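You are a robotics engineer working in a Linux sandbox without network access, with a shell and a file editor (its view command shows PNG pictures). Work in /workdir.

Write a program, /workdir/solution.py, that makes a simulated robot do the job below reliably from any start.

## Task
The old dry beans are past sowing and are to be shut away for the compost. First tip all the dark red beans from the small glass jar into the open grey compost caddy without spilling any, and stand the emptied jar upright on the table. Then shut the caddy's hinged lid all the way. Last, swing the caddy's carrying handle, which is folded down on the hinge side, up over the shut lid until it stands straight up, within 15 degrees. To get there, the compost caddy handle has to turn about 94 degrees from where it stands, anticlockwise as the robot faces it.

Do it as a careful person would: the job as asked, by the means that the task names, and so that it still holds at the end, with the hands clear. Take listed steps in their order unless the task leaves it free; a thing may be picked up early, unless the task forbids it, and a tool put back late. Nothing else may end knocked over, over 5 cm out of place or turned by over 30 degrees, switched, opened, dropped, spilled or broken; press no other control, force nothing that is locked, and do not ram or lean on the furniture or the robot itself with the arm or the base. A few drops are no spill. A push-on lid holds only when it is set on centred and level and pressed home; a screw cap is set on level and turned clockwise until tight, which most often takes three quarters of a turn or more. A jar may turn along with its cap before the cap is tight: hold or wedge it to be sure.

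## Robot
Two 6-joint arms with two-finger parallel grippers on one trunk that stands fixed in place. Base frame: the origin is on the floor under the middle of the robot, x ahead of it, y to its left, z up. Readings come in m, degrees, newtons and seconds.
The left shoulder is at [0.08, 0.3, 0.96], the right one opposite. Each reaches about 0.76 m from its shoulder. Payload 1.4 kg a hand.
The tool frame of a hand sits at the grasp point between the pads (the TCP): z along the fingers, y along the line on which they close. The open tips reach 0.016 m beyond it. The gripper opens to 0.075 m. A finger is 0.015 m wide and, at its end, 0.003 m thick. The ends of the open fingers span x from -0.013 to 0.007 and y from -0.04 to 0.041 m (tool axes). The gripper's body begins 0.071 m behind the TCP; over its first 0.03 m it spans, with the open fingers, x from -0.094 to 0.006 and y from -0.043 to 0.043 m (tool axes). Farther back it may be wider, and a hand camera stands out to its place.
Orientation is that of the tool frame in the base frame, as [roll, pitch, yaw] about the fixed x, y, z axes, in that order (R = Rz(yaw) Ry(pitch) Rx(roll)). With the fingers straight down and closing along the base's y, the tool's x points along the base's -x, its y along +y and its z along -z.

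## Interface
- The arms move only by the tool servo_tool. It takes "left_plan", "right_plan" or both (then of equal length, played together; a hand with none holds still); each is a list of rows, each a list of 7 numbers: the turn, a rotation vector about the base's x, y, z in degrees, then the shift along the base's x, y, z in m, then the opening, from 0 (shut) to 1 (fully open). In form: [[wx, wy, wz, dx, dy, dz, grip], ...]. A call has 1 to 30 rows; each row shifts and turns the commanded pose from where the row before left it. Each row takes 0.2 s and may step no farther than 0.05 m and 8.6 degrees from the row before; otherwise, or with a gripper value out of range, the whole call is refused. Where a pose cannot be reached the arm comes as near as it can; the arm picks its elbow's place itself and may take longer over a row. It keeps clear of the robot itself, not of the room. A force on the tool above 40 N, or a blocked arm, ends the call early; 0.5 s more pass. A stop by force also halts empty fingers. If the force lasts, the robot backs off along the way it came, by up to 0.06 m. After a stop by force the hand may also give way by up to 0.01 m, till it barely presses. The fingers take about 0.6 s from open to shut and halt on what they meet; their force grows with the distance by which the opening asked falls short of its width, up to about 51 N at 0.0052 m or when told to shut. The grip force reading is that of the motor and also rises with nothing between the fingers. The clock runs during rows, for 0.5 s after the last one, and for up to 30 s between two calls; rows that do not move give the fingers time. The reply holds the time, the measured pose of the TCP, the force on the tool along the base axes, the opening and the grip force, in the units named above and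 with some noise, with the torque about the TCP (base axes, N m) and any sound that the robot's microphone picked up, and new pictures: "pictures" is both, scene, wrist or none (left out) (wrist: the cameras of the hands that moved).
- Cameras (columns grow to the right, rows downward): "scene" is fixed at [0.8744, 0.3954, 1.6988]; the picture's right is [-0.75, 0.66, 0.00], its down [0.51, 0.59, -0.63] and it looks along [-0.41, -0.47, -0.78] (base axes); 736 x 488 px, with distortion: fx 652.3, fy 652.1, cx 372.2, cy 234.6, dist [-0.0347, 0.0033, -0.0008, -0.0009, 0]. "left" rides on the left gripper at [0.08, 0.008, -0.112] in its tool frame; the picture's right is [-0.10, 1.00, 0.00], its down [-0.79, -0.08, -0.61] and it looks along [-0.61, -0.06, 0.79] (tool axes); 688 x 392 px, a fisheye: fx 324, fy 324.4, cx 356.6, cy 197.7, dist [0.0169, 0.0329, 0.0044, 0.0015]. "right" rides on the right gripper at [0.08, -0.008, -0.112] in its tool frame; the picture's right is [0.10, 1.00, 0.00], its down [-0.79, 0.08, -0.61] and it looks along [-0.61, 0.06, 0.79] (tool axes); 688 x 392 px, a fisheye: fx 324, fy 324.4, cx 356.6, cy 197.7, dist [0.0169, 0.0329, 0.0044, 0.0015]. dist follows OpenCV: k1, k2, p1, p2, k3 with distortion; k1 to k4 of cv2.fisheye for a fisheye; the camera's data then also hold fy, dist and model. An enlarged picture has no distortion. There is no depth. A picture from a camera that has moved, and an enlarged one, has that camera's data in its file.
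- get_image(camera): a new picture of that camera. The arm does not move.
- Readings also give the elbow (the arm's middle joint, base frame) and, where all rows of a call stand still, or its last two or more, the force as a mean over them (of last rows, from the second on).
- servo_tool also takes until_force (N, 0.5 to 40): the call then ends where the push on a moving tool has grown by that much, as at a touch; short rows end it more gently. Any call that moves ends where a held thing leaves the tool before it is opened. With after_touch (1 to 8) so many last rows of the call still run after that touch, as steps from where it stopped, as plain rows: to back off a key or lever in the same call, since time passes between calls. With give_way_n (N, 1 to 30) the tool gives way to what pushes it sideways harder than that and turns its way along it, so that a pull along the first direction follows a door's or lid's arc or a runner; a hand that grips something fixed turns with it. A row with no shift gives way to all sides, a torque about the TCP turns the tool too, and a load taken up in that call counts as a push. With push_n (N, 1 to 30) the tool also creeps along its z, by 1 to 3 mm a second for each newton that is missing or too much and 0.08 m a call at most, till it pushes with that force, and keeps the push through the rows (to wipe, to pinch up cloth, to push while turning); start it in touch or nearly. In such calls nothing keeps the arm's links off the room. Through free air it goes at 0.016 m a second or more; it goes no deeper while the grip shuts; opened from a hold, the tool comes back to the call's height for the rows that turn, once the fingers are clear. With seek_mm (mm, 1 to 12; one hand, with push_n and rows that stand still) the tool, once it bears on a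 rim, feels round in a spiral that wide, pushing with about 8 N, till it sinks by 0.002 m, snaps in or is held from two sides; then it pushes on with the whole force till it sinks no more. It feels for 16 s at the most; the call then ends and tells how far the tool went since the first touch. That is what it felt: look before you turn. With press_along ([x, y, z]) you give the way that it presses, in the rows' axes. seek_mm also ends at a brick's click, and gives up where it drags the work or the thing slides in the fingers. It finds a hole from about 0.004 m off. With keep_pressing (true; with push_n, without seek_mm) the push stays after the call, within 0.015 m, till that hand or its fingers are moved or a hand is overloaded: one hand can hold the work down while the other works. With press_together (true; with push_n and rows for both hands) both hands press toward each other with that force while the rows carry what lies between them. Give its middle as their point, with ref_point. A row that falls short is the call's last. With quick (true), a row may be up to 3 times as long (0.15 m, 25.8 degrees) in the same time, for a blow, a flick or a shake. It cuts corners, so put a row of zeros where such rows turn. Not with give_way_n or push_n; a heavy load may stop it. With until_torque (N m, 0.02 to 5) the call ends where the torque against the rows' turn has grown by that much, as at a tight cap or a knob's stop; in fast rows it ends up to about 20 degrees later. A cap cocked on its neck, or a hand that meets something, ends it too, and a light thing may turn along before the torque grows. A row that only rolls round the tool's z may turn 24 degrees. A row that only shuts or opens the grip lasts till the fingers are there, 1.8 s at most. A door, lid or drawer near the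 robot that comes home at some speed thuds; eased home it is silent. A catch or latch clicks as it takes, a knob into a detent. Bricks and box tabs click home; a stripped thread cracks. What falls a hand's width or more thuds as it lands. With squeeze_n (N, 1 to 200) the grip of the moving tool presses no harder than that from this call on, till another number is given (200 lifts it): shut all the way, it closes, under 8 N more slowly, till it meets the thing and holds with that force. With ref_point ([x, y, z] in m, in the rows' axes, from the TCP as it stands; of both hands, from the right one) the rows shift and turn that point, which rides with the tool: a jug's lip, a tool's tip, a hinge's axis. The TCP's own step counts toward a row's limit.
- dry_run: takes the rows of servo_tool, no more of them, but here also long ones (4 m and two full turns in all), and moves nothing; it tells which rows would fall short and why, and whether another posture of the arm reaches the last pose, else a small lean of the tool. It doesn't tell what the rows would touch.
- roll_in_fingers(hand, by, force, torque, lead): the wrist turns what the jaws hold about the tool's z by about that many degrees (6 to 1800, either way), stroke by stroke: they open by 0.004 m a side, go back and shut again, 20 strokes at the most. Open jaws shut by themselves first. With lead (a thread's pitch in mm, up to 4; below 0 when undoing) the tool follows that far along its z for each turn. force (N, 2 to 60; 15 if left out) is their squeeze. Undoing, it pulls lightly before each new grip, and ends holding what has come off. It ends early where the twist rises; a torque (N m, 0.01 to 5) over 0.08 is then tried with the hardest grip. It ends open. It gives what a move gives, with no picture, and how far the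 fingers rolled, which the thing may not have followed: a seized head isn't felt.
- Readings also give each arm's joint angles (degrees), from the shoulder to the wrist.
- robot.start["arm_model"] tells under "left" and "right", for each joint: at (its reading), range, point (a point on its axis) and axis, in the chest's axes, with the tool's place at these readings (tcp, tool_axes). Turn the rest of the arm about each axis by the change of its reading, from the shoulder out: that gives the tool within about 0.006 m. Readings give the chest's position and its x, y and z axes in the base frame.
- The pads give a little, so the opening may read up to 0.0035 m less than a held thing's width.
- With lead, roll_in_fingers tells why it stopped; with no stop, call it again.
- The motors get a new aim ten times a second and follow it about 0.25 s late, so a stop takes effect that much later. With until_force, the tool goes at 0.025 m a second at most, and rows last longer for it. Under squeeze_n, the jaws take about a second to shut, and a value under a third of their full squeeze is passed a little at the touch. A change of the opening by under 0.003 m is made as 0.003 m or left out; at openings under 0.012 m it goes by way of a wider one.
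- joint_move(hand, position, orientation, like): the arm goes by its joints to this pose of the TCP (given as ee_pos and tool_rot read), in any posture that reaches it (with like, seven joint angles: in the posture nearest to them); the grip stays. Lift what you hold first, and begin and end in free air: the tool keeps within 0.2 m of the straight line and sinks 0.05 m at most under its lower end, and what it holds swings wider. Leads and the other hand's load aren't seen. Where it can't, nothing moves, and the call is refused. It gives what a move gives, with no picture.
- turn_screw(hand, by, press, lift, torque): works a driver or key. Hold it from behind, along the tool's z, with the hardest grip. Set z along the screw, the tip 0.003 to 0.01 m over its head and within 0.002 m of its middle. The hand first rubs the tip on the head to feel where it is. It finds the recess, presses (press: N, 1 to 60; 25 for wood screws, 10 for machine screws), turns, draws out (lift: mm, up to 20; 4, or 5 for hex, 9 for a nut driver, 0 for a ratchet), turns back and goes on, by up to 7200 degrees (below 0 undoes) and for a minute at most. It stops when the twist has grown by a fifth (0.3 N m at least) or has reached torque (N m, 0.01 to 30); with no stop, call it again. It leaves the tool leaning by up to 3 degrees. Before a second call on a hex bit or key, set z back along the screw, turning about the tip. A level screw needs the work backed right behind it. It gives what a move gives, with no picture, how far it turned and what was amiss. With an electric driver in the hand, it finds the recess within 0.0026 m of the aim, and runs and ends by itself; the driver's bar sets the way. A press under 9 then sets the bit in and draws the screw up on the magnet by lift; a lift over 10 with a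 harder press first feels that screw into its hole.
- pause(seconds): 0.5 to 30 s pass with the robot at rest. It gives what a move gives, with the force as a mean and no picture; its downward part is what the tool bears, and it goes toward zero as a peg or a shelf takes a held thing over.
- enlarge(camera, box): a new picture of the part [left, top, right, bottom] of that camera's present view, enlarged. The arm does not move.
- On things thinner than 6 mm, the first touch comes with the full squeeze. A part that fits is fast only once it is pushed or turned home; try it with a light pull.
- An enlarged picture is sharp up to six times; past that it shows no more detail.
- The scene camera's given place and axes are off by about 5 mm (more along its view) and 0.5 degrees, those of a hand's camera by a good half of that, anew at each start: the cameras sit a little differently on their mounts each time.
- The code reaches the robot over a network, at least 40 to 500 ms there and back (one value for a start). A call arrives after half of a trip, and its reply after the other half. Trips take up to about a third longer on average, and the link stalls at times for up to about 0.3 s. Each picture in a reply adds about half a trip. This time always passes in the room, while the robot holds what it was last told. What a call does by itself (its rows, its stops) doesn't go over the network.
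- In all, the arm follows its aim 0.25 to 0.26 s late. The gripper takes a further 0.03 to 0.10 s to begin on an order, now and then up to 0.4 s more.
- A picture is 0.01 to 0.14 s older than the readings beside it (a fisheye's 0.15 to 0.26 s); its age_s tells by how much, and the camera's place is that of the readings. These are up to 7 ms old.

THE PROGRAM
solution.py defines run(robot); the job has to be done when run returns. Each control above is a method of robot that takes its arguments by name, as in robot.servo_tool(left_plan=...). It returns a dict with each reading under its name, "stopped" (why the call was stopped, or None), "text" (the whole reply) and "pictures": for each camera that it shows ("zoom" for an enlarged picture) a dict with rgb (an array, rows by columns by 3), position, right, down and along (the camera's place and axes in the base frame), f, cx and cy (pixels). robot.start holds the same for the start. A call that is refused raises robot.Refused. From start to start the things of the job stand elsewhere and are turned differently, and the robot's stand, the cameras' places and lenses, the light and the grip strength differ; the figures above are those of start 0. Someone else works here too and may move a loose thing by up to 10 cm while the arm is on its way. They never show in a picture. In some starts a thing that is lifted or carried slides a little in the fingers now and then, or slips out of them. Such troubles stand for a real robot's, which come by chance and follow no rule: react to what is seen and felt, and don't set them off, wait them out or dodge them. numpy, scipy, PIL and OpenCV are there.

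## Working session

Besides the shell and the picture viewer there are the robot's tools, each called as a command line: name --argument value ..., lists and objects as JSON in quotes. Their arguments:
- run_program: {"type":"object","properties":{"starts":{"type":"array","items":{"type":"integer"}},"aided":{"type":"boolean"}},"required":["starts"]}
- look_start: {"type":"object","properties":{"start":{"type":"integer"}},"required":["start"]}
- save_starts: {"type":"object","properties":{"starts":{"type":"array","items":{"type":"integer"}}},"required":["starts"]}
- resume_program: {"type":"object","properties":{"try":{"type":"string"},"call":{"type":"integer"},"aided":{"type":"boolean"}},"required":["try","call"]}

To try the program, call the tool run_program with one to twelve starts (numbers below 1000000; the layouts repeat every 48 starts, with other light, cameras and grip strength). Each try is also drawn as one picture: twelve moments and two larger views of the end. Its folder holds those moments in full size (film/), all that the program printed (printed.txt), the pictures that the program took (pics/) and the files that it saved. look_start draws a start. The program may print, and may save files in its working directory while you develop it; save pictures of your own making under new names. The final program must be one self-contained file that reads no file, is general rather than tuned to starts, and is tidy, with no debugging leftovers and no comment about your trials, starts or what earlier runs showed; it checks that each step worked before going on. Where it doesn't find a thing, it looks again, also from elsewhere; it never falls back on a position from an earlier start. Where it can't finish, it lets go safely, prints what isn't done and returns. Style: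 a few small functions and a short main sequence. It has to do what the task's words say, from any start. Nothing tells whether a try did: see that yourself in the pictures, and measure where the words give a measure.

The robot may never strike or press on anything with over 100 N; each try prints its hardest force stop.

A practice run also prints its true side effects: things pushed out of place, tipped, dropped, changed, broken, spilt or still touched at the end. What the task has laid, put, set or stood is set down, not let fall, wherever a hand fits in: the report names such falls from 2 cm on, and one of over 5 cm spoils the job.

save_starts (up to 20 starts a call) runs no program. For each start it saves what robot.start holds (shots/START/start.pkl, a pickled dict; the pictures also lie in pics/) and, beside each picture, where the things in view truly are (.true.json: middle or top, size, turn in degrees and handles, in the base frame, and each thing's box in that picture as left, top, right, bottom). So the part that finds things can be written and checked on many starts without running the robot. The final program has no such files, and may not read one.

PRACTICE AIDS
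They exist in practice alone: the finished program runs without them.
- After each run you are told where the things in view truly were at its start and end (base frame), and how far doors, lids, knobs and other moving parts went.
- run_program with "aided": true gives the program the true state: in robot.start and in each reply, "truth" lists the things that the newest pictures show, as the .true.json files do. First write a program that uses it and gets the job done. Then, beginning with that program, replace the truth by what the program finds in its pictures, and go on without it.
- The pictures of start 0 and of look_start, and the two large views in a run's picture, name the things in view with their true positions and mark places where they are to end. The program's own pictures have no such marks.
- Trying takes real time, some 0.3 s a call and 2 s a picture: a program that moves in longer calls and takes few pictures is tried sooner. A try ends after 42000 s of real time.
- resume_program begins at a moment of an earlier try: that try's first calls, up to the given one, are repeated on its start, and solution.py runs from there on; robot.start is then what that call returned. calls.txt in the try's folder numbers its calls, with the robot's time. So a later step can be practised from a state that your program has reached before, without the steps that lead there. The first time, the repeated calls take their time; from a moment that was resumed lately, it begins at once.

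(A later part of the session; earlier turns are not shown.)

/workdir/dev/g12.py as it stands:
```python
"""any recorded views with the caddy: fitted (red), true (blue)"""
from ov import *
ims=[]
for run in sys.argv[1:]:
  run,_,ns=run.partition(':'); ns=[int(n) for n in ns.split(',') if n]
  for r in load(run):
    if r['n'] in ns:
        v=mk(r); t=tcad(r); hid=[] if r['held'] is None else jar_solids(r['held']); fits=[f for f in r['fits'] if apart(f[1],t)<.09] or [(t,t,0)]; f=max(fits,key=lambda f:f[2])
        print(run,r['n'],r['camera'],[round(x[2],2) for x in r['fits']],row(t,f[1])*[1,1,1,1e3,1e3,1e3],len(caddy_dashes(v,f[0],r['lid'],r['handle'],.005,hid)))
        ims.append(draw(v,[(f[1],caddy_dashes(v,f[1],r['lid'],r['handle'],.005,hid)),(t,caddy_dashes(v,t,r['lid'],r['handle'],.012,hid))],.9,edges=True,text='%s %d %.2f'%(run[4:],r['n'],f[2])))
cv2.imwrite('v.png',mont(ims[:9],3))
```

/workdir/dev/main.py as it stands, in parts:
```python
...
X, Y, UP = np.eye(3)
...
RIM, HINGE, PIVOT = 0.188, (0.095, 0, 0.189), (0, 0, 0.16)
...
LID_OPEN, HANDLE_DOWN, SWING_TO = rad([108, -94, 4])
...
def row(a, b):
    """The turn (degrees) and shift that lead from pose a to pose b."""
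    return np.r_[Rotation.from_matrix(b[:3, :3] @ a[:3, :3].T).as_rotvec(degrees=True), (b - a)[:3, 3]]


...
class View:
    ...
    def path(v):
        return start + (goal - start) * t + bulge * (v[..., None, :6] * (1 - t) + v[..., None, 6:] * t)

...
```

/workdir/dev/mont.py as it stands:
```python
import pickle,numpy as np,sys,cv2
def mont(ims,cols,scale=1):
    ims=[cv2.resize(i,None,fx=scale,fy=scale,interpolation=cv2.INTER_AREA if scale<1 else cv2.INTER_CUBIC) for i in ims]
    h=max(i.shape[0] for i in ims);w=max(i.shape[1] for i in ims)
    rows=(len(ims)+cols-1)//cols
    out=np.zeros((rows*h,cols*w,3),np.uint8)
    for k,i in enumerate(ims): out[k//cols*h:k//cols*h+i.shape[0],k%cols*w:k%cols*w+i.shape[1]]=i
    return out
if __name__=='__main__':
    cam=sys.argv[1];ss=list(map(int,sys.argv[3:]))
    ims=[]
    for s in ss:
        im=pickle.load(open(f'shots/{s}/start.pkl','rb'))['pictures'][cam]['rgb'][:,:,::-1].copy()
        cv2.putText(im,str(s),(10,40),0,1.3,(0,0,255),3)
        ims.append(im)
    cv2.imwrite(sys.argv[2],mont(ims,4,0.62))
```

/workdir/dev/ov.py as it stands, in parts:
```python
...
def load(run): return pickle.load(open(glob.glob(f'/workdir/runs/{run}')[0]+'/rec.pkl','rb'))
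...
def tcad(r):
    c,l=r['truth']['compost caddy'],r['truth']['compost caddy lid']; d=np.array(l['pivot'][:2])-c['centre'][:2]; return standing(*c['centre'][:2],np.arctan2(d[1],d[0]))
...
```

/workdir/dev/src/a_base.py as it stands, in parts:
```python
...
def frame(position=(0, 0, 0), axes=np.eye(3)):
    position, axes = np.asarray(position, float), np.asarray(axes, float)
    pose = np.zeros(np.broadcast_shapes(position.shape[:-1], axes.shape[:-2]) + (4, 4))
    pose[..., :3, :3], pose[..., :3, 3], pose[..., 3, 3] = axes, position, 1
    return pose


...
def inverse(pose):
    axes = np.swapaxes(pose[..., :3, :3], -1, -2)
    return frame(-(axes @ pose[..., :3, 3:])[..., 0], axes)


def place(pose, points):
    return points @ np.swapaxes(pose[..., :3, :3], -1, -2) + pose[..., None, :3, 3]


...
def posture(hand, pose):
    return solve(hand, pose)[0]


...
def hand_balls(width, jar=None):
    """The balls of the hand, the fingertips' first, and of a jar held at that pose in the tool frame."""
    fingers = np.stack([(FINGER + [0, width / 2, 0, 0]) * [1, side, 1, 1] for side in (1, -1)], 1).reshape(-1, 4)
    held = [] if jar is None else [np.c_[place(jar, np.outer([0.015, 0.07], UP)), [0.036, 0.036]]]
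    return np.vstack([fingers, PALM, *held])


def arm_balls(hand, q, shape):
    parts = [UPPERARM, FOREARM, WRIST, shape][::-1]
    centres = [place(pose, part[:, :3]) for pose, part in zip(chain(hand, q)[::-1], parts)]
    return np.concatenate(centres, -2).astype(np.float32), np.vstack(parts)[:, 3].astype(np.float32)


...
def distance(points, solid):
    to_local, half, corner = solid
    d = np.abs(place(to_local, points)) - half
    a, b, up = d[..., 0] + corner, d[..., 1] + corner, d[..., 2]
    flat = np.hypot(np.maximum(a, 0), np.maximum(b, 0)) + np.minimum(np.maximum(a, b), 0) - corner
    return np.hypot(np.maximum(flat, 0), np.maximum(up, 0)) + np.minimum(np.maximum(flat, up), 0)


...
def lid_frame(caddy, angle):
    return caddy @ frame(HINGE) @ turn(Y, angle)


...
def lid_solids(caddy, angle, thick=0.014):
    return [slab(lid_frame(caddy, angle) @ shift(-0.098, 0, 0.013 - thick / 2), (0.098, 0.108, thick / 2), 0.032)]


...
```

```bash
cd /workdir/dev; grep -v "settle\|route\|plan_grasp\|PRINT" /workdir/runs/032_start136/log.txt | cut -c1-150 | head -90
```

```text
  0.0 == clear_view call 0
  0.0 update None ['caddy', 'jar'] missing [] caddy [ 1 13  0  0] jar [-5  8  0] scores [0.54, 0.53, 0.51, 0.28, 0.25, 0.26, 0.94]
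 17.9 == empty_jar call 4
 17.9 update 5 ['caddy', 'jar'] missing [] caddy [ 1 12  0  1] jar [-5  8  0] scores [0.51, 0.92]
 20.8 grip right 0.075 -> 0.075
 25.3 update 8 ['caddy', 'jar'] missing [] caddy [ 1 13  0  0] jar [-5  8  0] scores [0.52, 0.92]
 25.3 sight_jar 9 moved [ 1 11  4] err [-4 19  4] inhand [-56   3 157] 1.08
 36.4 sight_jar 13 moved [ 15 -20 -10] err [11 -1 -5] inhand [-21 -11 115] 0.87
 43.2 sight_jar 15 moved [-9  4  2] err [ 2  3 -3] inhand [ -4 -10  39] 1.13
 46.8 sight_jar 18 moved [-1 -3  1] err [ 0  4 -2] inhand [ 1 -2  2] 1.05
 50.3 grip right 0 -> 0.0682
 50.3 sight_jar 21 moved [-1  0  0] err [-1  4 -2] inhand [ 2 -2  0] 1.07
 55.3    held jar err [ 4  5 -1] tilt 0 0 w 0.0682
 55.3 held: pitch 22 h 64 d 5 0.97
 55.3 plan_pour 0.9 to 138 side [28. 28. 30. 33. 27.] gap 40
 63.6    ! 25 ['stopped in row 9 (right hand): the held thing left the tool; the commanded pose is now the measured one']
 63.6 HITCH empty_jar the right arm stopped in row 9 (right hand): the held thing left the tool; the commanded pose is now the measured one
 65.4 == empty_jar call 26
 65.4 update 27 ['caddy', 'jar'] missing [] caddy [ 1 13  0  1] jar [-4  9  0] scores [0.53, 0.97]
 68.6 grip right 0.075 -> 0.0748
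 72.1 update 30 ['caddy', 'jar'] missing [] caddy [ 1 13  0  1] jar [-4  9  0] scores [0.52, 0.97]
 72.1 sight_jar 31 moved [0 8 4] err [-4 18  4] inhand [-60   6 155] 1.06
 82.7 sight_jar 35 moved [ 13 -16 -10] err [ 8  1 -6] inhand [-17  -8 113] 0.90
 89.5 sight_jar 37 moved [-7  6  1] err [ 1  7 -5] inhand [-3 -7 38] 1.09
 94.2 sight_jar 41 moved [-1 -1  1] err [ 0  7 -4] inhand [-1  0  1] 1.05
 99.9 grip right 0 -> 0.0673
 99.9 sight_jar 46 moved [-2 -1  1] err [-1  6 -4] inhand [ 2 -1  0] 1.09
104.8    ! 48 ['stopped in row 5 (right hand): the held thing left the tool; the commanded pose is now the measured one']
104.8 HITCH empty_jar the right arm stopped in row 5 (right hand): the held thing left the tool; the commanded pose is now the measured one
106.5 == empty_jar call 49
106.5 update 50 ['caddy', 'jar'] missing [] caddy [ 1 13  0  0] jar [-4  8  0] scores [0.54, 1.01]
109.7 grip right 0.075 -> 0.0746
114.0 update 53 ['caddy', 'jar'] missing [] caddy [ 0 13  0  1] jar [-4  8  0] scores [0.52, 1.0]
114.0 sight_jar 54 moved [ 5  5 -3] err [ 2 13 -3] inhand [-69   2 163] 0.83
123.5 sight_jar 58 moved [ 10 -13  -3] err [11  0 -6] inhand [-24  -7 105] 0.89
131.3 sight_jar 61 moved [-11   9   1] err [ 0  8 -5] inhand [-4 -8 34] 1.00
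133.7 sight_jar 63 moved [ 0 -3  1] err [-1  7 -4] inhand [ 2 -3  5] 1.06
137.0 grip right 0 -> 0.0675
137.0 sight_jar 66 moved [-1  1 -1] err [-1  7 -5] inhand [ 5 -1  1] 1.06
142.9    ! 68 ['stopped in row 5 (right hand): the held thing left the tool; the commanded pose is now the measured one']
142.9 HITCH empty_jar the right arm stopped in row 5 (right hand): the held thing left the tool; the commanded pose is now the measured one
144.7 == empty_jar call 69
144.7 update 70 ['caddy', 'jar'] missing [] caddy [ 0 13  0  1] jar [-5  9  0] scores [0.52, 0.94]
147.9 grip right 0.075 -> 0.0748
151.4 update 73 ['caddy', 'jar'] missing [] caddy [ 1 13  0  0] jar [-4  9  0] scores [0.53, 0.93]
151.4 sight_jar 74 moved [ 3 -1 -4] err [-2  8 -4] inhand [-67   6 164] 0.97
160.1 sight_jar 77 moved [  0 -12   0] err [-1 -3 -4] inhand [-26   0 102] 1.04
164.3 sight_jar 80 moved [ 0 -6  3] err [-2 -9 -1] inhand [-11  -3  49] 0.97
169.2 sight_jar 84 moved [0 6 1] err [-1 -2  0] inhand [ 7  0 -6] 0.94
173.8 grip right 0 -> 0.0667
173.8 sight_jar 88 moved [-4  7 -2] err [ 0  3 -3] inhand [ 7 -3 -6] 0.96
179.4    ! 90 ['stopped in row 5 (right hand): the held thing left the tool; the commanded pose is now the measured one']
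179.4 HITCH empty_jar the right arm stopped in row 5 (right hand): the held thing left the tool; the commanded pose is now the measured one
181.2 == empty_jar call 91
181.2 update 92 ['caddy', 'jar'] missing [] caddy [ 1 13  0  0] jar [-4  8  0] scores [0.53, 0.95]
184.5 grip right 0.075 -> 0.075
188.0 update 95 ['caddy', 'jar'] missing [] caddy [ 1 13  0  1] jar [-4  8  0] scores [0.52, 0.95]
188.0 sight_jar 96 moved [ 0 10  5] err [-4 18  5] inhand [-59   8 152] 1.06
199.3 sight_jar 100 moved [ 26 -17 -14] err [21  1 -8] inhand [-21  -6 123] 0.89
207.9 sight_jar 103 moved [-14  -2   6] err [ 3  1 -3] inhand [ -9 -13  41] 1.03
212.8 sight_jar 107 moved [ 3 -3 -1] err [-1  8 -4] inhand [4 1 5] 1.09
216.3 grip right 0 -> 0.0684
216.3 sight_jar 110 moved [-2 -2  0] err [-2  7 -4] inhand [ 3 -2  3] 1.09
220.0    ! 111 ['stopped in row 10 (right hand): the held thing left the tool; the commanded pose is now the measured one']
220.0 HITCH empty_jar the right arm stopped in row 10 (right hand): the held thing left the tool; the commanded pose is now the measured one
221.8 == empty_jar call 112
221.8 update 113 ['caddy', 'jar'] missing [] caddy [ 1 13  0  0] jar [-30   6 -22] scores [0.53, 0.71]
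225.0 grip right 0.075 -> 0.075
229.6 update 116 ['caddy', 'jar'] missing [] caddy [ 0 12  0  0] jar [-3  8  0] scores [0.52, 0.92]
229.6 HITCH empty_jar the jar has moved
229.6 == withdraw call 116
236.2 end real 319
```

```bash
cd /workdir/dev; cat > jt.py <<'EOF'
"""calls with grip width, grip force and the jar's true place: jt.py RUN a b"""
import sys,pickle,glob; sys.path.insert(0,'/workdir/dev')
from main import *
np.set_printoptions(precision=0,suppress=True,linewidth=200)
C=pickle.load(open(glob.glob(f'/workdir/runs/{sys.argv[1]}')[0]+'/calls.pkl','rb'))
for a,b in zip(sys.argv[2::2],sys.argv[3::2]):
  for c in C[int(a)-1:int(b)]:
    o=c['o']; h='left' if 'left_plan' in c['kw'] else 'right'; j=c['truth'].get('jar of bean seeds',{}); k=c['truth'].get('compost caddy',{})
    rows=np.array(c['kw'].get(h+'_plan',np.zeros((0,7))))
    print(c['n'],'t%.1f'%o['time_s'],c['kind'][:5],len(rows),'d',rows[:,3:6].sum(0)*1e3,'p',np.array(o[h+'_ee_pos'])*1e3,'w%.1f'%(o[h+'_gripper_width']*1e3),'g%.0f'%o[h+'_grip_force'],'F',np.array(o[h+'_contact_force']),'jar',np.array(j.get('centre',0))*1e3,j.get('tilt',''),'cad',np.array(k.get('centre',0))*1e3,(o['stopped'] or '')[11:55],'THUD'*('thud' in o['text']))
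  print()
EOF
python jt.py 032_start136 19 27 45 50 109 113; grep -h "HITCH" /workdir/runs/032_start91/log.txt | cut -c1-60; grep -h "left the tool" /workdir/runs/032_start91/log.txt | grep '!' | cut -c1-30
```

```text
19 t48.7 servo 2 d [-1. -3.  1.] p [ 284. -659.  800.] w75.0 g0 F [-1.  3.  0.] jar [ 283. -662.  783.] 0 cad [ 414. -238.  834.]  
20 t50.3 servo 3 d [0. 0. 0.] p [ 285. -659.  800.] w68.2 g58 F [0. 2. 0.] jar [ 283. -662.  783.] 0 cad [ 414. -238.  834.]  
 52.4 HITCH empty_jar the right arm stopped in row 5 (right 
143.2 HITCH empty_jar the right arm stopped in row 10 (right
 52.4    ! 28 ['stopped in row
143.2    ! 75 ['heard: thud', Traceback (most recent call last):
  File "/workdir/dev/jt.py", line 10, in <module>
    print(c['n'],'t%.1f'%o['time_s'],c['kind'][:5],len(rows),'d',rows[:,3:6].sum(0)*1e3,'p',np.array(o[h+'_ee_pos'])*1e3,'w%.1f'%(o[h+'_gripper_width']*1e3),'g%.0f'%o[h+'_grip_force'],'F',np.array(o[h+'_contact_force']),'jar',np.array(j.get('centre',0))*1e3,j.get('tilt',''),'cad',np.array(k.get('centre',0))*1e3,(o['stopped'] or '')[11:55],'THUD'*('thud' in o['text']))
                         ~^^^^^^^^^^
KeyError: 'time_s'
```

```bash
cd /workdir/dev; sed -i "s/^    rows=np.array/    if c['kind'] not in('servo_tool','joint_move'): continue\n    rows=np.array/" jt.py; python jt.py 032_start136 20 26 45 49 109 112; python jt.py 032_start91 24 29 73 76; python jt.py 032_start139 28 45
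```

```text
20 t50.3 servo 3 d [0. 0. 0.] p [ 285. -659.  800.] w68.2 g58 F [0. 2. 0.] jar [ 283. -662.  783.] 0 cad [ 414. -238.  834.]  
22 t53.5 servo 9 d [ 6. -3. 36.] p [ 284. -655.  818.] w68.2 g58 F [-0. -2. -7.] jar [ 280. -659.  800.] 0 cad [ 414. -238.  834.]  
23 t55.3 servo 5 d [-3. 15. 33.] p [ 282. -643.  852.] w68.2 g58 F [ 1. -4. -5.] jar [ 277. -647.  834.] 0 cad [ 414. -238.  834.]  
25 t63.6 servo 27 d [207. 181. 202.] p [ 332. -650.  911.] w0.0 g40 F [0. 0. 0.] jar [ 306. -648.  783.] 0 cad [ 414. -238.  834.] row 9 (right hand): the held thing left the  
26 t65.4 servo 5 d [-0.  0. 40.] p [ 332. -649.  946.] w0.0 g40 F [ 0. -0. -2.] jar [ 306. -648.  783.] 0 cad [ 414. -238.  834.]  

45 t99.9 servo 3 d [0. 0. 0.] p [ 304. -643.  798.] w67.3 g58 F [-0. -0.  0.] jar [ 304. -649.  784.] 2 cad [ 414. -238.  834.]  
47 t103.1 servo 9 d [ 5. -3. 32.] p [ 304. -641.  817.] w67.3 g58 F [ 2. -2. -3.] jar [ 302. -648.  801.] 2 cad [ 414. -238.  834.]  
48 t104.8 servo 5 d [-4. 15. 33.] p [ 306. -636.  862.] w0.0 g45 F [-2. -1. -2.] jar [ 305. -645.  783.] 0 cad [ 414. -238.  834.] row 5 (right hand): the held thing left the  
49 t106.5 servo 5 d [-0.  0. 40.] p [ 304. -635.  896.] w0.0 g44 F [ 1. -1. -2.] jar [ 305. -645.  783.] 0 cad [ 414. -238.  834.]  

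109 t216.3 servo 3 d [0. 0. 0.] p [ 309. -628.  800.] w68.4 g58 F [-2.  2.  3.] jar [ 309. -637.  783.] 1 cad [ 414. -238.  834.]  
111 t220.0 servo 10 d [ 6. -3. 39.] p [ 310. -628.  828.] w2.9 g58 F [ 2. -1.  0.] jar [ 342. -622.  787.] 10 cad [ 414. -238.  834.] row 10 (right hand): the held thing left the 
112 t221.8 servo 5 d [-0.  0. 40.] p [ 301. -619.  848.] w2.9 g58 F [ 0. -0. -6.] jar [ 330. -611.  805.] 13 cad [ 414. -238.  834.]  

24 t46.5 servo 3 d [0. 0. 0.] p [ 756. -210.  818.] w65.3 g60 F [ 0.  1. -0.] jar [ 742. -210.  783.] 0 cad [653.  40. 834.]  
26 t49.4 servo 9 d [ 3.  2. 33.] p [ 753. -210.  830.] w65.3 g60 F [ 7.  1. -5.] jar [ 739. -210.  793.] 0 cad [653.  40. 834.]  
27 t50.4 servo 2 d [-1. -0.  7.] p [ 752. -211.  835.] w65.3 g60 F [ 3.  1. -4.] jar [ 737. -211.  799.] 1 cad [653.  40. 834.]  
28 t52.4 servo 5 d [-16.  -2.  32.] p [ 746. -212.  889.] w0.0 g47 F [-2.  0.  0.] jar [ 736. -213.  783.] 0 cad [653.  40. 834.] row 5 (right hand): the held thing left the  
29 t54.0 servo 5 d [-0. -0. 40.] p [ 745. -212.  918.] w0.0 g46 F [ 1. -0. -2.] jar [ 736. -213.  783.] 0 cad [653.  40. 834.]  

73 t123.0 servo 5 d [-16.  -2.  32.] p [ 730. -215.  861.] w66.1 g60 F [11.  3. -6.] jar [ 720. -215.  828.] 0 cad [653.  40. 834.]  
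75 t143.2 servo 17 d [-55.  76. 290.] p [ 736. -199.  999.] w0.0 g44 F [0. 0. 0.] jar [ 723. -212.  783.] 0 cad [653.  40. 834.] row 10 (right hand): the held thing left the THUD
76 t144.9 servo 5 d [-0. -0. 40.] p [ 737. -199. 1029.] w0.0 g44 F [ 4.  1. -2.] jar [ 723. -212.  783.] 0 cad [653.  40. 834.]  

28 t73.2 servo 2 d [ 1.  3. -9.] p [ 596.   43. 1127.] w66.7 g59 F [-2. -1. -1.] jar [ 596.   62. 1106.] 62 cad [653.  40. 834.]  
31 t78.0 servo 15 d [ 63.  33. -14.] p [ 658.   81. 1108.] w66.7 g59 F [-2. -1. -1.] jar [ 658.  106. 1091.] 81 cad [653.  40. 834.]  
32 t84.5 servo 30 d [  5. -11. -66.] p [ 663.   74. 1065.] w66.7 g59 F [6. 5. 2.] jar [ 661.   99. 1058.] 103 cad [651.  40. 834.]  
33 t85.5 servo 2 d [  2.  -6. -14.] p [ 664.   72. 1064.] w66.7 g59 F [13.  8.  5.] jar [ 663.   97. 1058.] 104 cad [651.  40. 835.]  
34 t86.6 servo 2 d [  1.  -5. -16.] p [ 666.   60. 1028.] w66.7 g58 F [-15.  -6.  -4.] jar [ 665.   84. 1022.] 102 cad [621.  54. 853.]  
35 t87.7 servo 2 d [-1.  6. 19.] p [ 667.   60. 1036.] w66.7 g59 F [ 7.  3. -0.] jar [ 667.   83. 1027.] 101 cad [626.  52. 850.]  
36 t88.7 servo 2 d [-3.  7. 15.] p [ 670.   65. 1051.] w66.7 g59 F [12.  4.  1.] jar [ 671.   85. 1042.] 102 cad [632.  49. 847.]  
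37 t89.7 servo 2 d [-5.  2. -4.] p [ 665.   67. 1032.] w66.7 g59 F [18.  8.  0.] jar [ 666.   88. 1022.] 101 cad [622.  53. 852.]  
38 t90.6 servo 2 d [-1. -2. 19.] p [ 664.   67. 1049.] w66.7 g58 F [-4. -2. -5.] jar [ 665.   87. 1040.] 101 cad [630.  50. 848.]  
39 t95.6 servo 22 d [-12. -14. -27.] p [ 649.   57. 1037.] w66.7 g59 F [-14.  -5.  -4.] jar [ 646.   80. 1033.] 110 cad [629.  57. 847.]  
40 t100.6 servo 22 d [-19. -18.   9.] p [ 630.   43. 1059.] w66.7 g58 F [3. 0. 0.] jar [ 625.   64. 1060.] 119 cad [645.  55. 834.]  
41 t101.5 servo 2 d [  6.  -5. -18.] p [ 635.   37. 1047.] w66.7 g59 F [ 0. -0. -0.] jar [ 629.   59. 1048.] 120 cad [645.  55. 834.]  
42 t102.5 servo 2 d [  2.  -1. -10.] p [ 637.   36. 1034.] w66.7 g59 F [ 3.  3. -1.] jar [ 632.   58. 1035.] 120 cad [645.  55. 834.]  
43 t104.2 servo 6 d [0. 0. 0.] p [ 637.   36. 1034.] w66.7 g58 F [2. 1. 0.] jar [ 632.   58. 1035.] 120 cad [645.  55. 834.]  
44 t108.0 servo 16 d [33. 37. 20.] p [ 672.   65. 1030.] w66.7 g59 F [6. 3. 0.] jar [ 675.   86. 1018.] 93 cad [637.  96. 834.]  
45 t111.8 servo 16 d [-45. -19.  47.] p [ 626.   50. 1082.] w66.7 g58 F [ 7.  4. -1.] jar [ 625.   68. 1060.] 61 cad [636. 100. 834.]  
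```

```bash
cd /workdir/dev; sed -n '/held: pitch/,/plan_rest/p' /workdir/runs/032_start139/log.txt | head -20 | cut -c1-170; cat > pg.py <<'EOF'
"""during the pour: the model gap (true caddy, read arm) of each arm ball to the lid/body; pg.py RUN"""
from ov import *
np.set_printoptions(precision=0)
for run in sys.argv[1:]:
    d=glob.glob(f'/workdir/runs/{run}')[0]; C=pickle.load(open(d+'/calls.pkl','rb')); R=load(run)
    r=[r for r in R if r['held'] is not None and len(r['fits'])>1 and r['camera']!='scene'][-1]; t=tcad(r); jar=inverse(r['pose'])@r['held']; h=r['camera']
    seen=r['fits'][-1][1]; print(run,'view',r['n'],'seen-true',row(t,seen)[:3],(place(seen,RIM*UP[None])-place(t,RIM*UP[None]))*1e3,'lid top',(place(lid_frame(seen,LID_OPEN),-.19*X[None])-place(lid_frame(t,LID_OPEN),-.19*X[None]))*1e3)
    for c in C[r['n']-4:r['n']+9]:
        if c['kind']!='servo_tool': continue
        o=c['o']; P=frame(o[h+'_ee_pos'],Rotation.from_euler('xyz',o[h+'_tool_rot'],degrees=True).as_matrix()); q=posture(h,P); sh=hand_balls(.066,jar); cen,ra=arm_balls(h,q,sh)
        g=distance(cen,lid_solids(t,LID_OPEN)[0])-ra; k=g.argmin(); j=c['truth']['jar of bean seeds']
        print(c['n'],'tilt',j.get('tilt'),'q',np.degrees(q),'lid gap %.0f'%(g[k]*1e3),'ball',k,(sh[k]*1e3 if k<len(sh) else 'arm'),'in lid',place(inverse(lid_frame(t,LID_OPEN)),cen[k][None])[0]*1e3,'jar read-true',((P@jar)[:3,3]+.043*(P@jar)[:3,2]-j['centre'])*1e3)
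EOF
python pg.py 032_start139 032_start115 032_start91 032_start122; python g12.py 032_start139:29,30 032_start115:31,32,33,34
```

```text
 47.2 held: pitch 24 h 65 d -1 1.16
 47.2 plan_pour 2.6 to 122 side [-71. -71. -56. -44. -47.] gap 36
 47.2 route right gap 38 table 39 0.4s
 73.2    settle [-1 -3 11] -> [ 1 -1 -1] 1 [ 0.2  0.6  0.2 -0.   0.   0. ]
 73.2    held jar err [ 0  1 12] tilt 66 62 w 0.0667
 73.2 update 29 ['caddy'] missing [] caddy [-6 -7  0  0] jar None scores [0.55]
 73.2    held jar err [ 0  1 12] tilt 66 62 w 0.0667
 73.2 held: pitch 25 h 60 d -8 1.03
 73.2 sight_caddy 30 turn [ 3. -1. -0.] 0.70
 73.2    lined_up [ 34   5 -17] err [ 28  -2 -17   0]
 78.0    settle [-2  3 -2] -> [-2  3 -2] 0 [ 0.2  0.6  0.2 -0.   0.   0. ]
 90.6    settle [-2  8 17] -> [-1  0  1] 6 [ 0.4 -1.1  0.1  0.6  0.7 -0.2]
102.5    settle [-7  6 22] -> [ 0  0 -3] 2 [-0.2  0.8  1.   0.8  0.  -0.1]
111.8 plan_rest [0 0] -0
121.1 held: pitch 23 h 64 d -1 1.09
121.1 == set_down call 48
124.0    settle [1 1 6] -> [1 0 3] 1 [-0.   0.4  0.  -0.  -0.  -0. ]
130.1 == let_go call 53
131.4 grip right 0.075 -> 0.0749
136.0 plan_grasp left 2213.9
032_start139 view 30 seen-true [ 3. -1.  0.] [[ 28.  -2. -17.]] lid top [[ 26. -13. -15.]]
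27 tilt 63 q [ 32.  36.  50.  29. -11.  79.] lid gap 42 ball 39 [45.  0. 21. 36.] in lid [-174.  -18.  -79.] jar read-true [-1.  1. 12.]
28 tilt 62 q [ 32.  37.  50.  29. -11.  79.] lid gap 37 ball 38 [  88.    0. -123.   19.] in lid [-250.   43.   29.] jar read-true [-0.  1. 12.]
31 tilt 81 q [31. 55. 32. 23. -7. 95.] lid gap 18 ball 38 [  88.    0. -123.   19.] in lid [-232.  -15.  -12.] jar read-true [ 1. -4. 15.]
32 tilt 103 q [ 25.  60.  32.  24.  17. 116.] lid gap 45 ball 38 [  88.    0. -123.   19.] in lid [-224.   23.  -59.] jar read-true [ 0. -4. 13.]
33 tilt 104 q [ 24.  60.  32.  23.  18. 117.] lid gap 49 ball 38 [  88.    0. -123.   19.] in lid [-223.   24.  -63.] jar read-true [-0. -4. 12.]
34 tilt 102 q [ 23.  61.  35.  25.  18. 116.] lid gap 45 ball 38 [  88.    0. -123.   19.] in lid [-194.   28.  -65.] jar read-true [-0. -3. 12.]
35 tilt 101 q [ 24.  61.  33.  26.  17. 115.] lid gap 46 ball 38 [  88.    0. -123.   19.] in lid [-199.   26.  -66.] jar read-true [-1. -2. 14.]
36 tilt 102 q [ 24.  61.  32.  24.  17. 115.] lid gap 46 ball 38 [  88.    0. -123.   19.] in lid [-209.   25.  -65.] jar read-true [-2.  1. 14.]
37 tilt 101 q [ 24.  62.  32.  26.  17. 115.] lid gap 40 ball 38 [  88.    0. -123.   19.] in lid [-197.   21.  -60.] jar read-true [-2.  0. 15.]
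38 tilt 101 q [ 24.  61.  32.  26.  17. 115.] lid gap 43 ball 38 [  88.    0. -123.   19.] in lid [-211.   25.  -61.] jar read-true [-2.  1. 14.]
39 tilt 110 q [ 21.  63.  32.  26.  34. 115.] lid gap 56 ball 39 [45.  0. 21. 36.] in lid [-104.  -50.  -93.] jar read-true [-2. -4. 12.]
032_start115 view 28 seen-true [-1.  3.  2.] [[ 12. -14. -27.]] lid top [[ 21. -15. -20.]]
25 tilt 37 q [ 10.  22.  79. -11.   0.  28.] lid gap 79 ball 38 [  88.    0. -123.   19.] in lid [-171.  205.  -10.] jar read-true [  2.  -2. -15.]
26 tilt 65 q [33. 35. 50. 27. -3. 71.] lid gap 41 ball 22 [ -8. -32. -83.  17.] in lid [-228.   38.  -49.] jar read-true [-2. -5. -7.]
29 tilt 83 q [31. 41. 56. 12.  6. 89.] lid gap 18 ball 38 [  88.    0. -123.   19.] in lid [-225.  -54.  -24.] jar read-true [-1. -5. -5.]
30 tilt 102 q [ 29.  44.  53.  17.  17. 108.] lid gap 15 ball 33 [ -44.    0. -178.   33.] in lid [-223.  103.  -36.] jar read-true [ 1. -9. -2.]
31 tilt 113 q [ 24.  48.  50.  19.  35. 114.] lid gap 31 ball 42 arm in lid [-247.  148.  -12.] jar read-true [  2. -11.   1.]
32 tilt 123 q [ 19.  60.  43.  20.  55. 115.] lid gap 32 ball 17 [-10. -48. -58.  18.] in lid [-83.  72. -51.] jar read-true [  4. -15.   4.]
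33 tilt 124 q [ 19.  61.  42.  21.  56. 115.] lid gap 31 ball 17 [-10. -48. -58.  18.] in lid [-78.  73. -50.] jar read-true [  5. -15.   5.]
34 tilt 124 q [ 19.  60.  44.  19.  56. 115.] lid gap 28 ball 17 [-10. -48. -58.  18.] in lid [-71.  75. -47.] jar read-true [  4. -15.   5.]
35 tilt 124 q [ 19.  61.  44.  20.  56. 115.] lid gap 28 ball 17 [-10. -48. -58.  18.] in lid [-71.  75. -47.] jar read-true [  4. -15.   5.]
36 tilt 66 q [30. 36. 59. 20.  2. 71.] lid gap -4 ball 38 [  88.    0. -123.   19.] in lid [-211.  -31.    7.] jar read-true [-2. -8. -6.]
37 tilt 40 q [ 13.  19.  84. -17.   4.  25.] lid gap 59 ball 38 [  88.    0. -123.   19.] in lid [-186.  184.   -5.] jar read-true [  0.  -6. -19.]
032_start91 view 101 seen-true [ 4. -0. -0.] [[ 19. -18.  -1.]] lid top [[ 19. -31.   2.]]
98 tilt 61 q [ 28.  54.  43.  18. -35.  87.] lid gap 41 ball 38 [  88.    0. -123.   19.] in lid [-113.  -13.  -61.] jar read-true [ 6. -6. 11.]
99 tilt 61 q [ 28.  54.  43.  18. -35.  87.] lid gap 39 ball 38 [  88.    0. -123.   19.] in lid [-111.  -14.  -59.] jar read-true [ 6. -6. 11.]
102 tilt 79 q [ 25.  55.  46.  23. -14. 111.] lid gap 49 ball 38 [  88.    0. -123.   19.] in lid [-141.   -1.  -69.] jar read-true [ 7. -7.  8.]
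103 tilt 99 q [ 21.  56.  45.  18.  20. 114.] lid gap 52 ball 38 [  88.    0. -123.   19.] in lid [-186.   50.  -72.] jar read-true [ 5. -4.  7.]
104 tilt 109 q [ 19.  60.  41.  14.  38. 115.] lid gap 62 ball 38 [  88.    0. -123.   19.] in lid [-192.   84.  -82.] jar read-true [ 3. -3.  8.]
105 tilt 118 q [ 16.  64.  37.  10.  55. 117.] lid gap 55 ball 39 [50.  0. 15. 36.] in lid [-139.   -1.  -92.] jar read-true [ 1. -3.  6.]
106 tilt 118 q [ 16.  64.  36.  11.  56. 117.] lid gap 58 ball 39 [50.  0. 15. 36.] in lid [-136.    1.  -95.] jar read-true [ 1. -3.  5.]
107 tilt 118 q [ 16.  64.  36.  10.  56. 117.] lid gap 58 ball 39 [50.  0. 15. 36.] in lid [-136.    1.  -95.] jar read-true [ 1. -2.  6.]
108 tilt 90 q [ 22.  58.  45.  21.   6. 114.] lid gap 53 ball 38 [  88.    0. -123.   19.] in lid [-147.   24.  -73.] jar read-true [ 4. -2.  8.]
109 tilt 60 q [ 25.  56.  46.  17. -28.  87.] lid gap 44 ball 38 [  88.    0. -123.   19.] in lid [-82.   6. -64.] jar read-true [ 7. -6. 11.]
110 tilt 3 q [ 7. 54. 71. -9.  0.  0.] lid gap 186 ball 42 arm in lid [ -68.  306. -125.] jar read-true [9. 4. 9.]
032_start122 view 29 seen-true [-0. -1. -0.] [[20. -1. 18.]] lid top [[17.  1. 15.]]
26 tilt 66 q [ 39.  36.  50.  28. -15.  80.] lid gap 38 ball 39 [42. -0. 20. 36.] in lid [-175.  -23.  -75.] jar read-true [ 5.  3. 10.]
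27 tilt 65 q [ 39.  37.  50.  28. -15.  80.] lid gap 36 ball 39 [42. -0. 20. 36.] in lid [-167.  -25.  -73.] jar read-true [ 5.  3. 10.]
30 tilt 83 q [36. 51. 33. 26. -8. 95.] lid gap 42 ball 38 [  88.    0. -123.   19.] in lid [-256.    5.  -13.] jar read-true [ 5.  2. 10.]
31 tilt 103 q [ 30.  57.  33.  29.  16. 114.] lid gap 54 ball 38 [  88.    0. -123.   19.] in lid [-236.   34.  -62.] jar read-true [2. 7. 4.]
32 tilt 112 q [ 26.  60.  32.  29.  33. 115.] lid gap 56 ball 39 [42. -0. 20. 36.] in lid [-118.  -43.  -93.] jar read-true [1. 9. 2.]
33 tilt 122 q [ 23.  62.  32.  25.  51. 115.] lid gap 52 ball 39 [42. -0. 20. 36.] in lid [-138.  -14.  -89.] jar read-true [-1. 12.  0.]
34 tilt 122 q [ 23.  62.  32.  25.  51. 115.] lid gap 52 ball 39 [42. -0. 20. 36.] in lid [-138.  -14.  -89.] jar read-true [-1. 12.  0.]
35 tilt 96 q [ 34.  56.  33.  30.   2. 112.] lid gap 36 ball 38 [  88.    0. -123.   19.] in lid [-231.    5.  -44.] jar read-true [1. 7. 7.]
36 tilt 65 q [ 38.  47.  33.  37. -14.  80.] lid gap 27 ball 38 [  88.    0. -123.   19.] in lid [-242.   29.   13.] jar read-true [ 4.  3. 10.]
37 tilt 32 q [ 18.  27.  79.  -2. -10.  33.] lid gap 125 ball 38 [  88.    0. -123.   19.] in lid [ -91.  210. -103.] jar read-true [ 6. -2. 13.]
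38 tilt 3 q [ 13.  31. 118. -36.  -1.   0.] lid gap 165 ball 18 [-44.  48. -58.  18.] in lid [  27.  242. -114.] jar read-true [ 8.  3. 12.]
032_start139 29 scene [np.float64(0.55)] [ 0.   0.   0.2 -5.5 -7.   0. ] 693
032_start139 30 right [np.float64(1.03), np.float64(0.7)] [  3.4  -0.5   0.2  30.1   9.1 -16.2] 175
```

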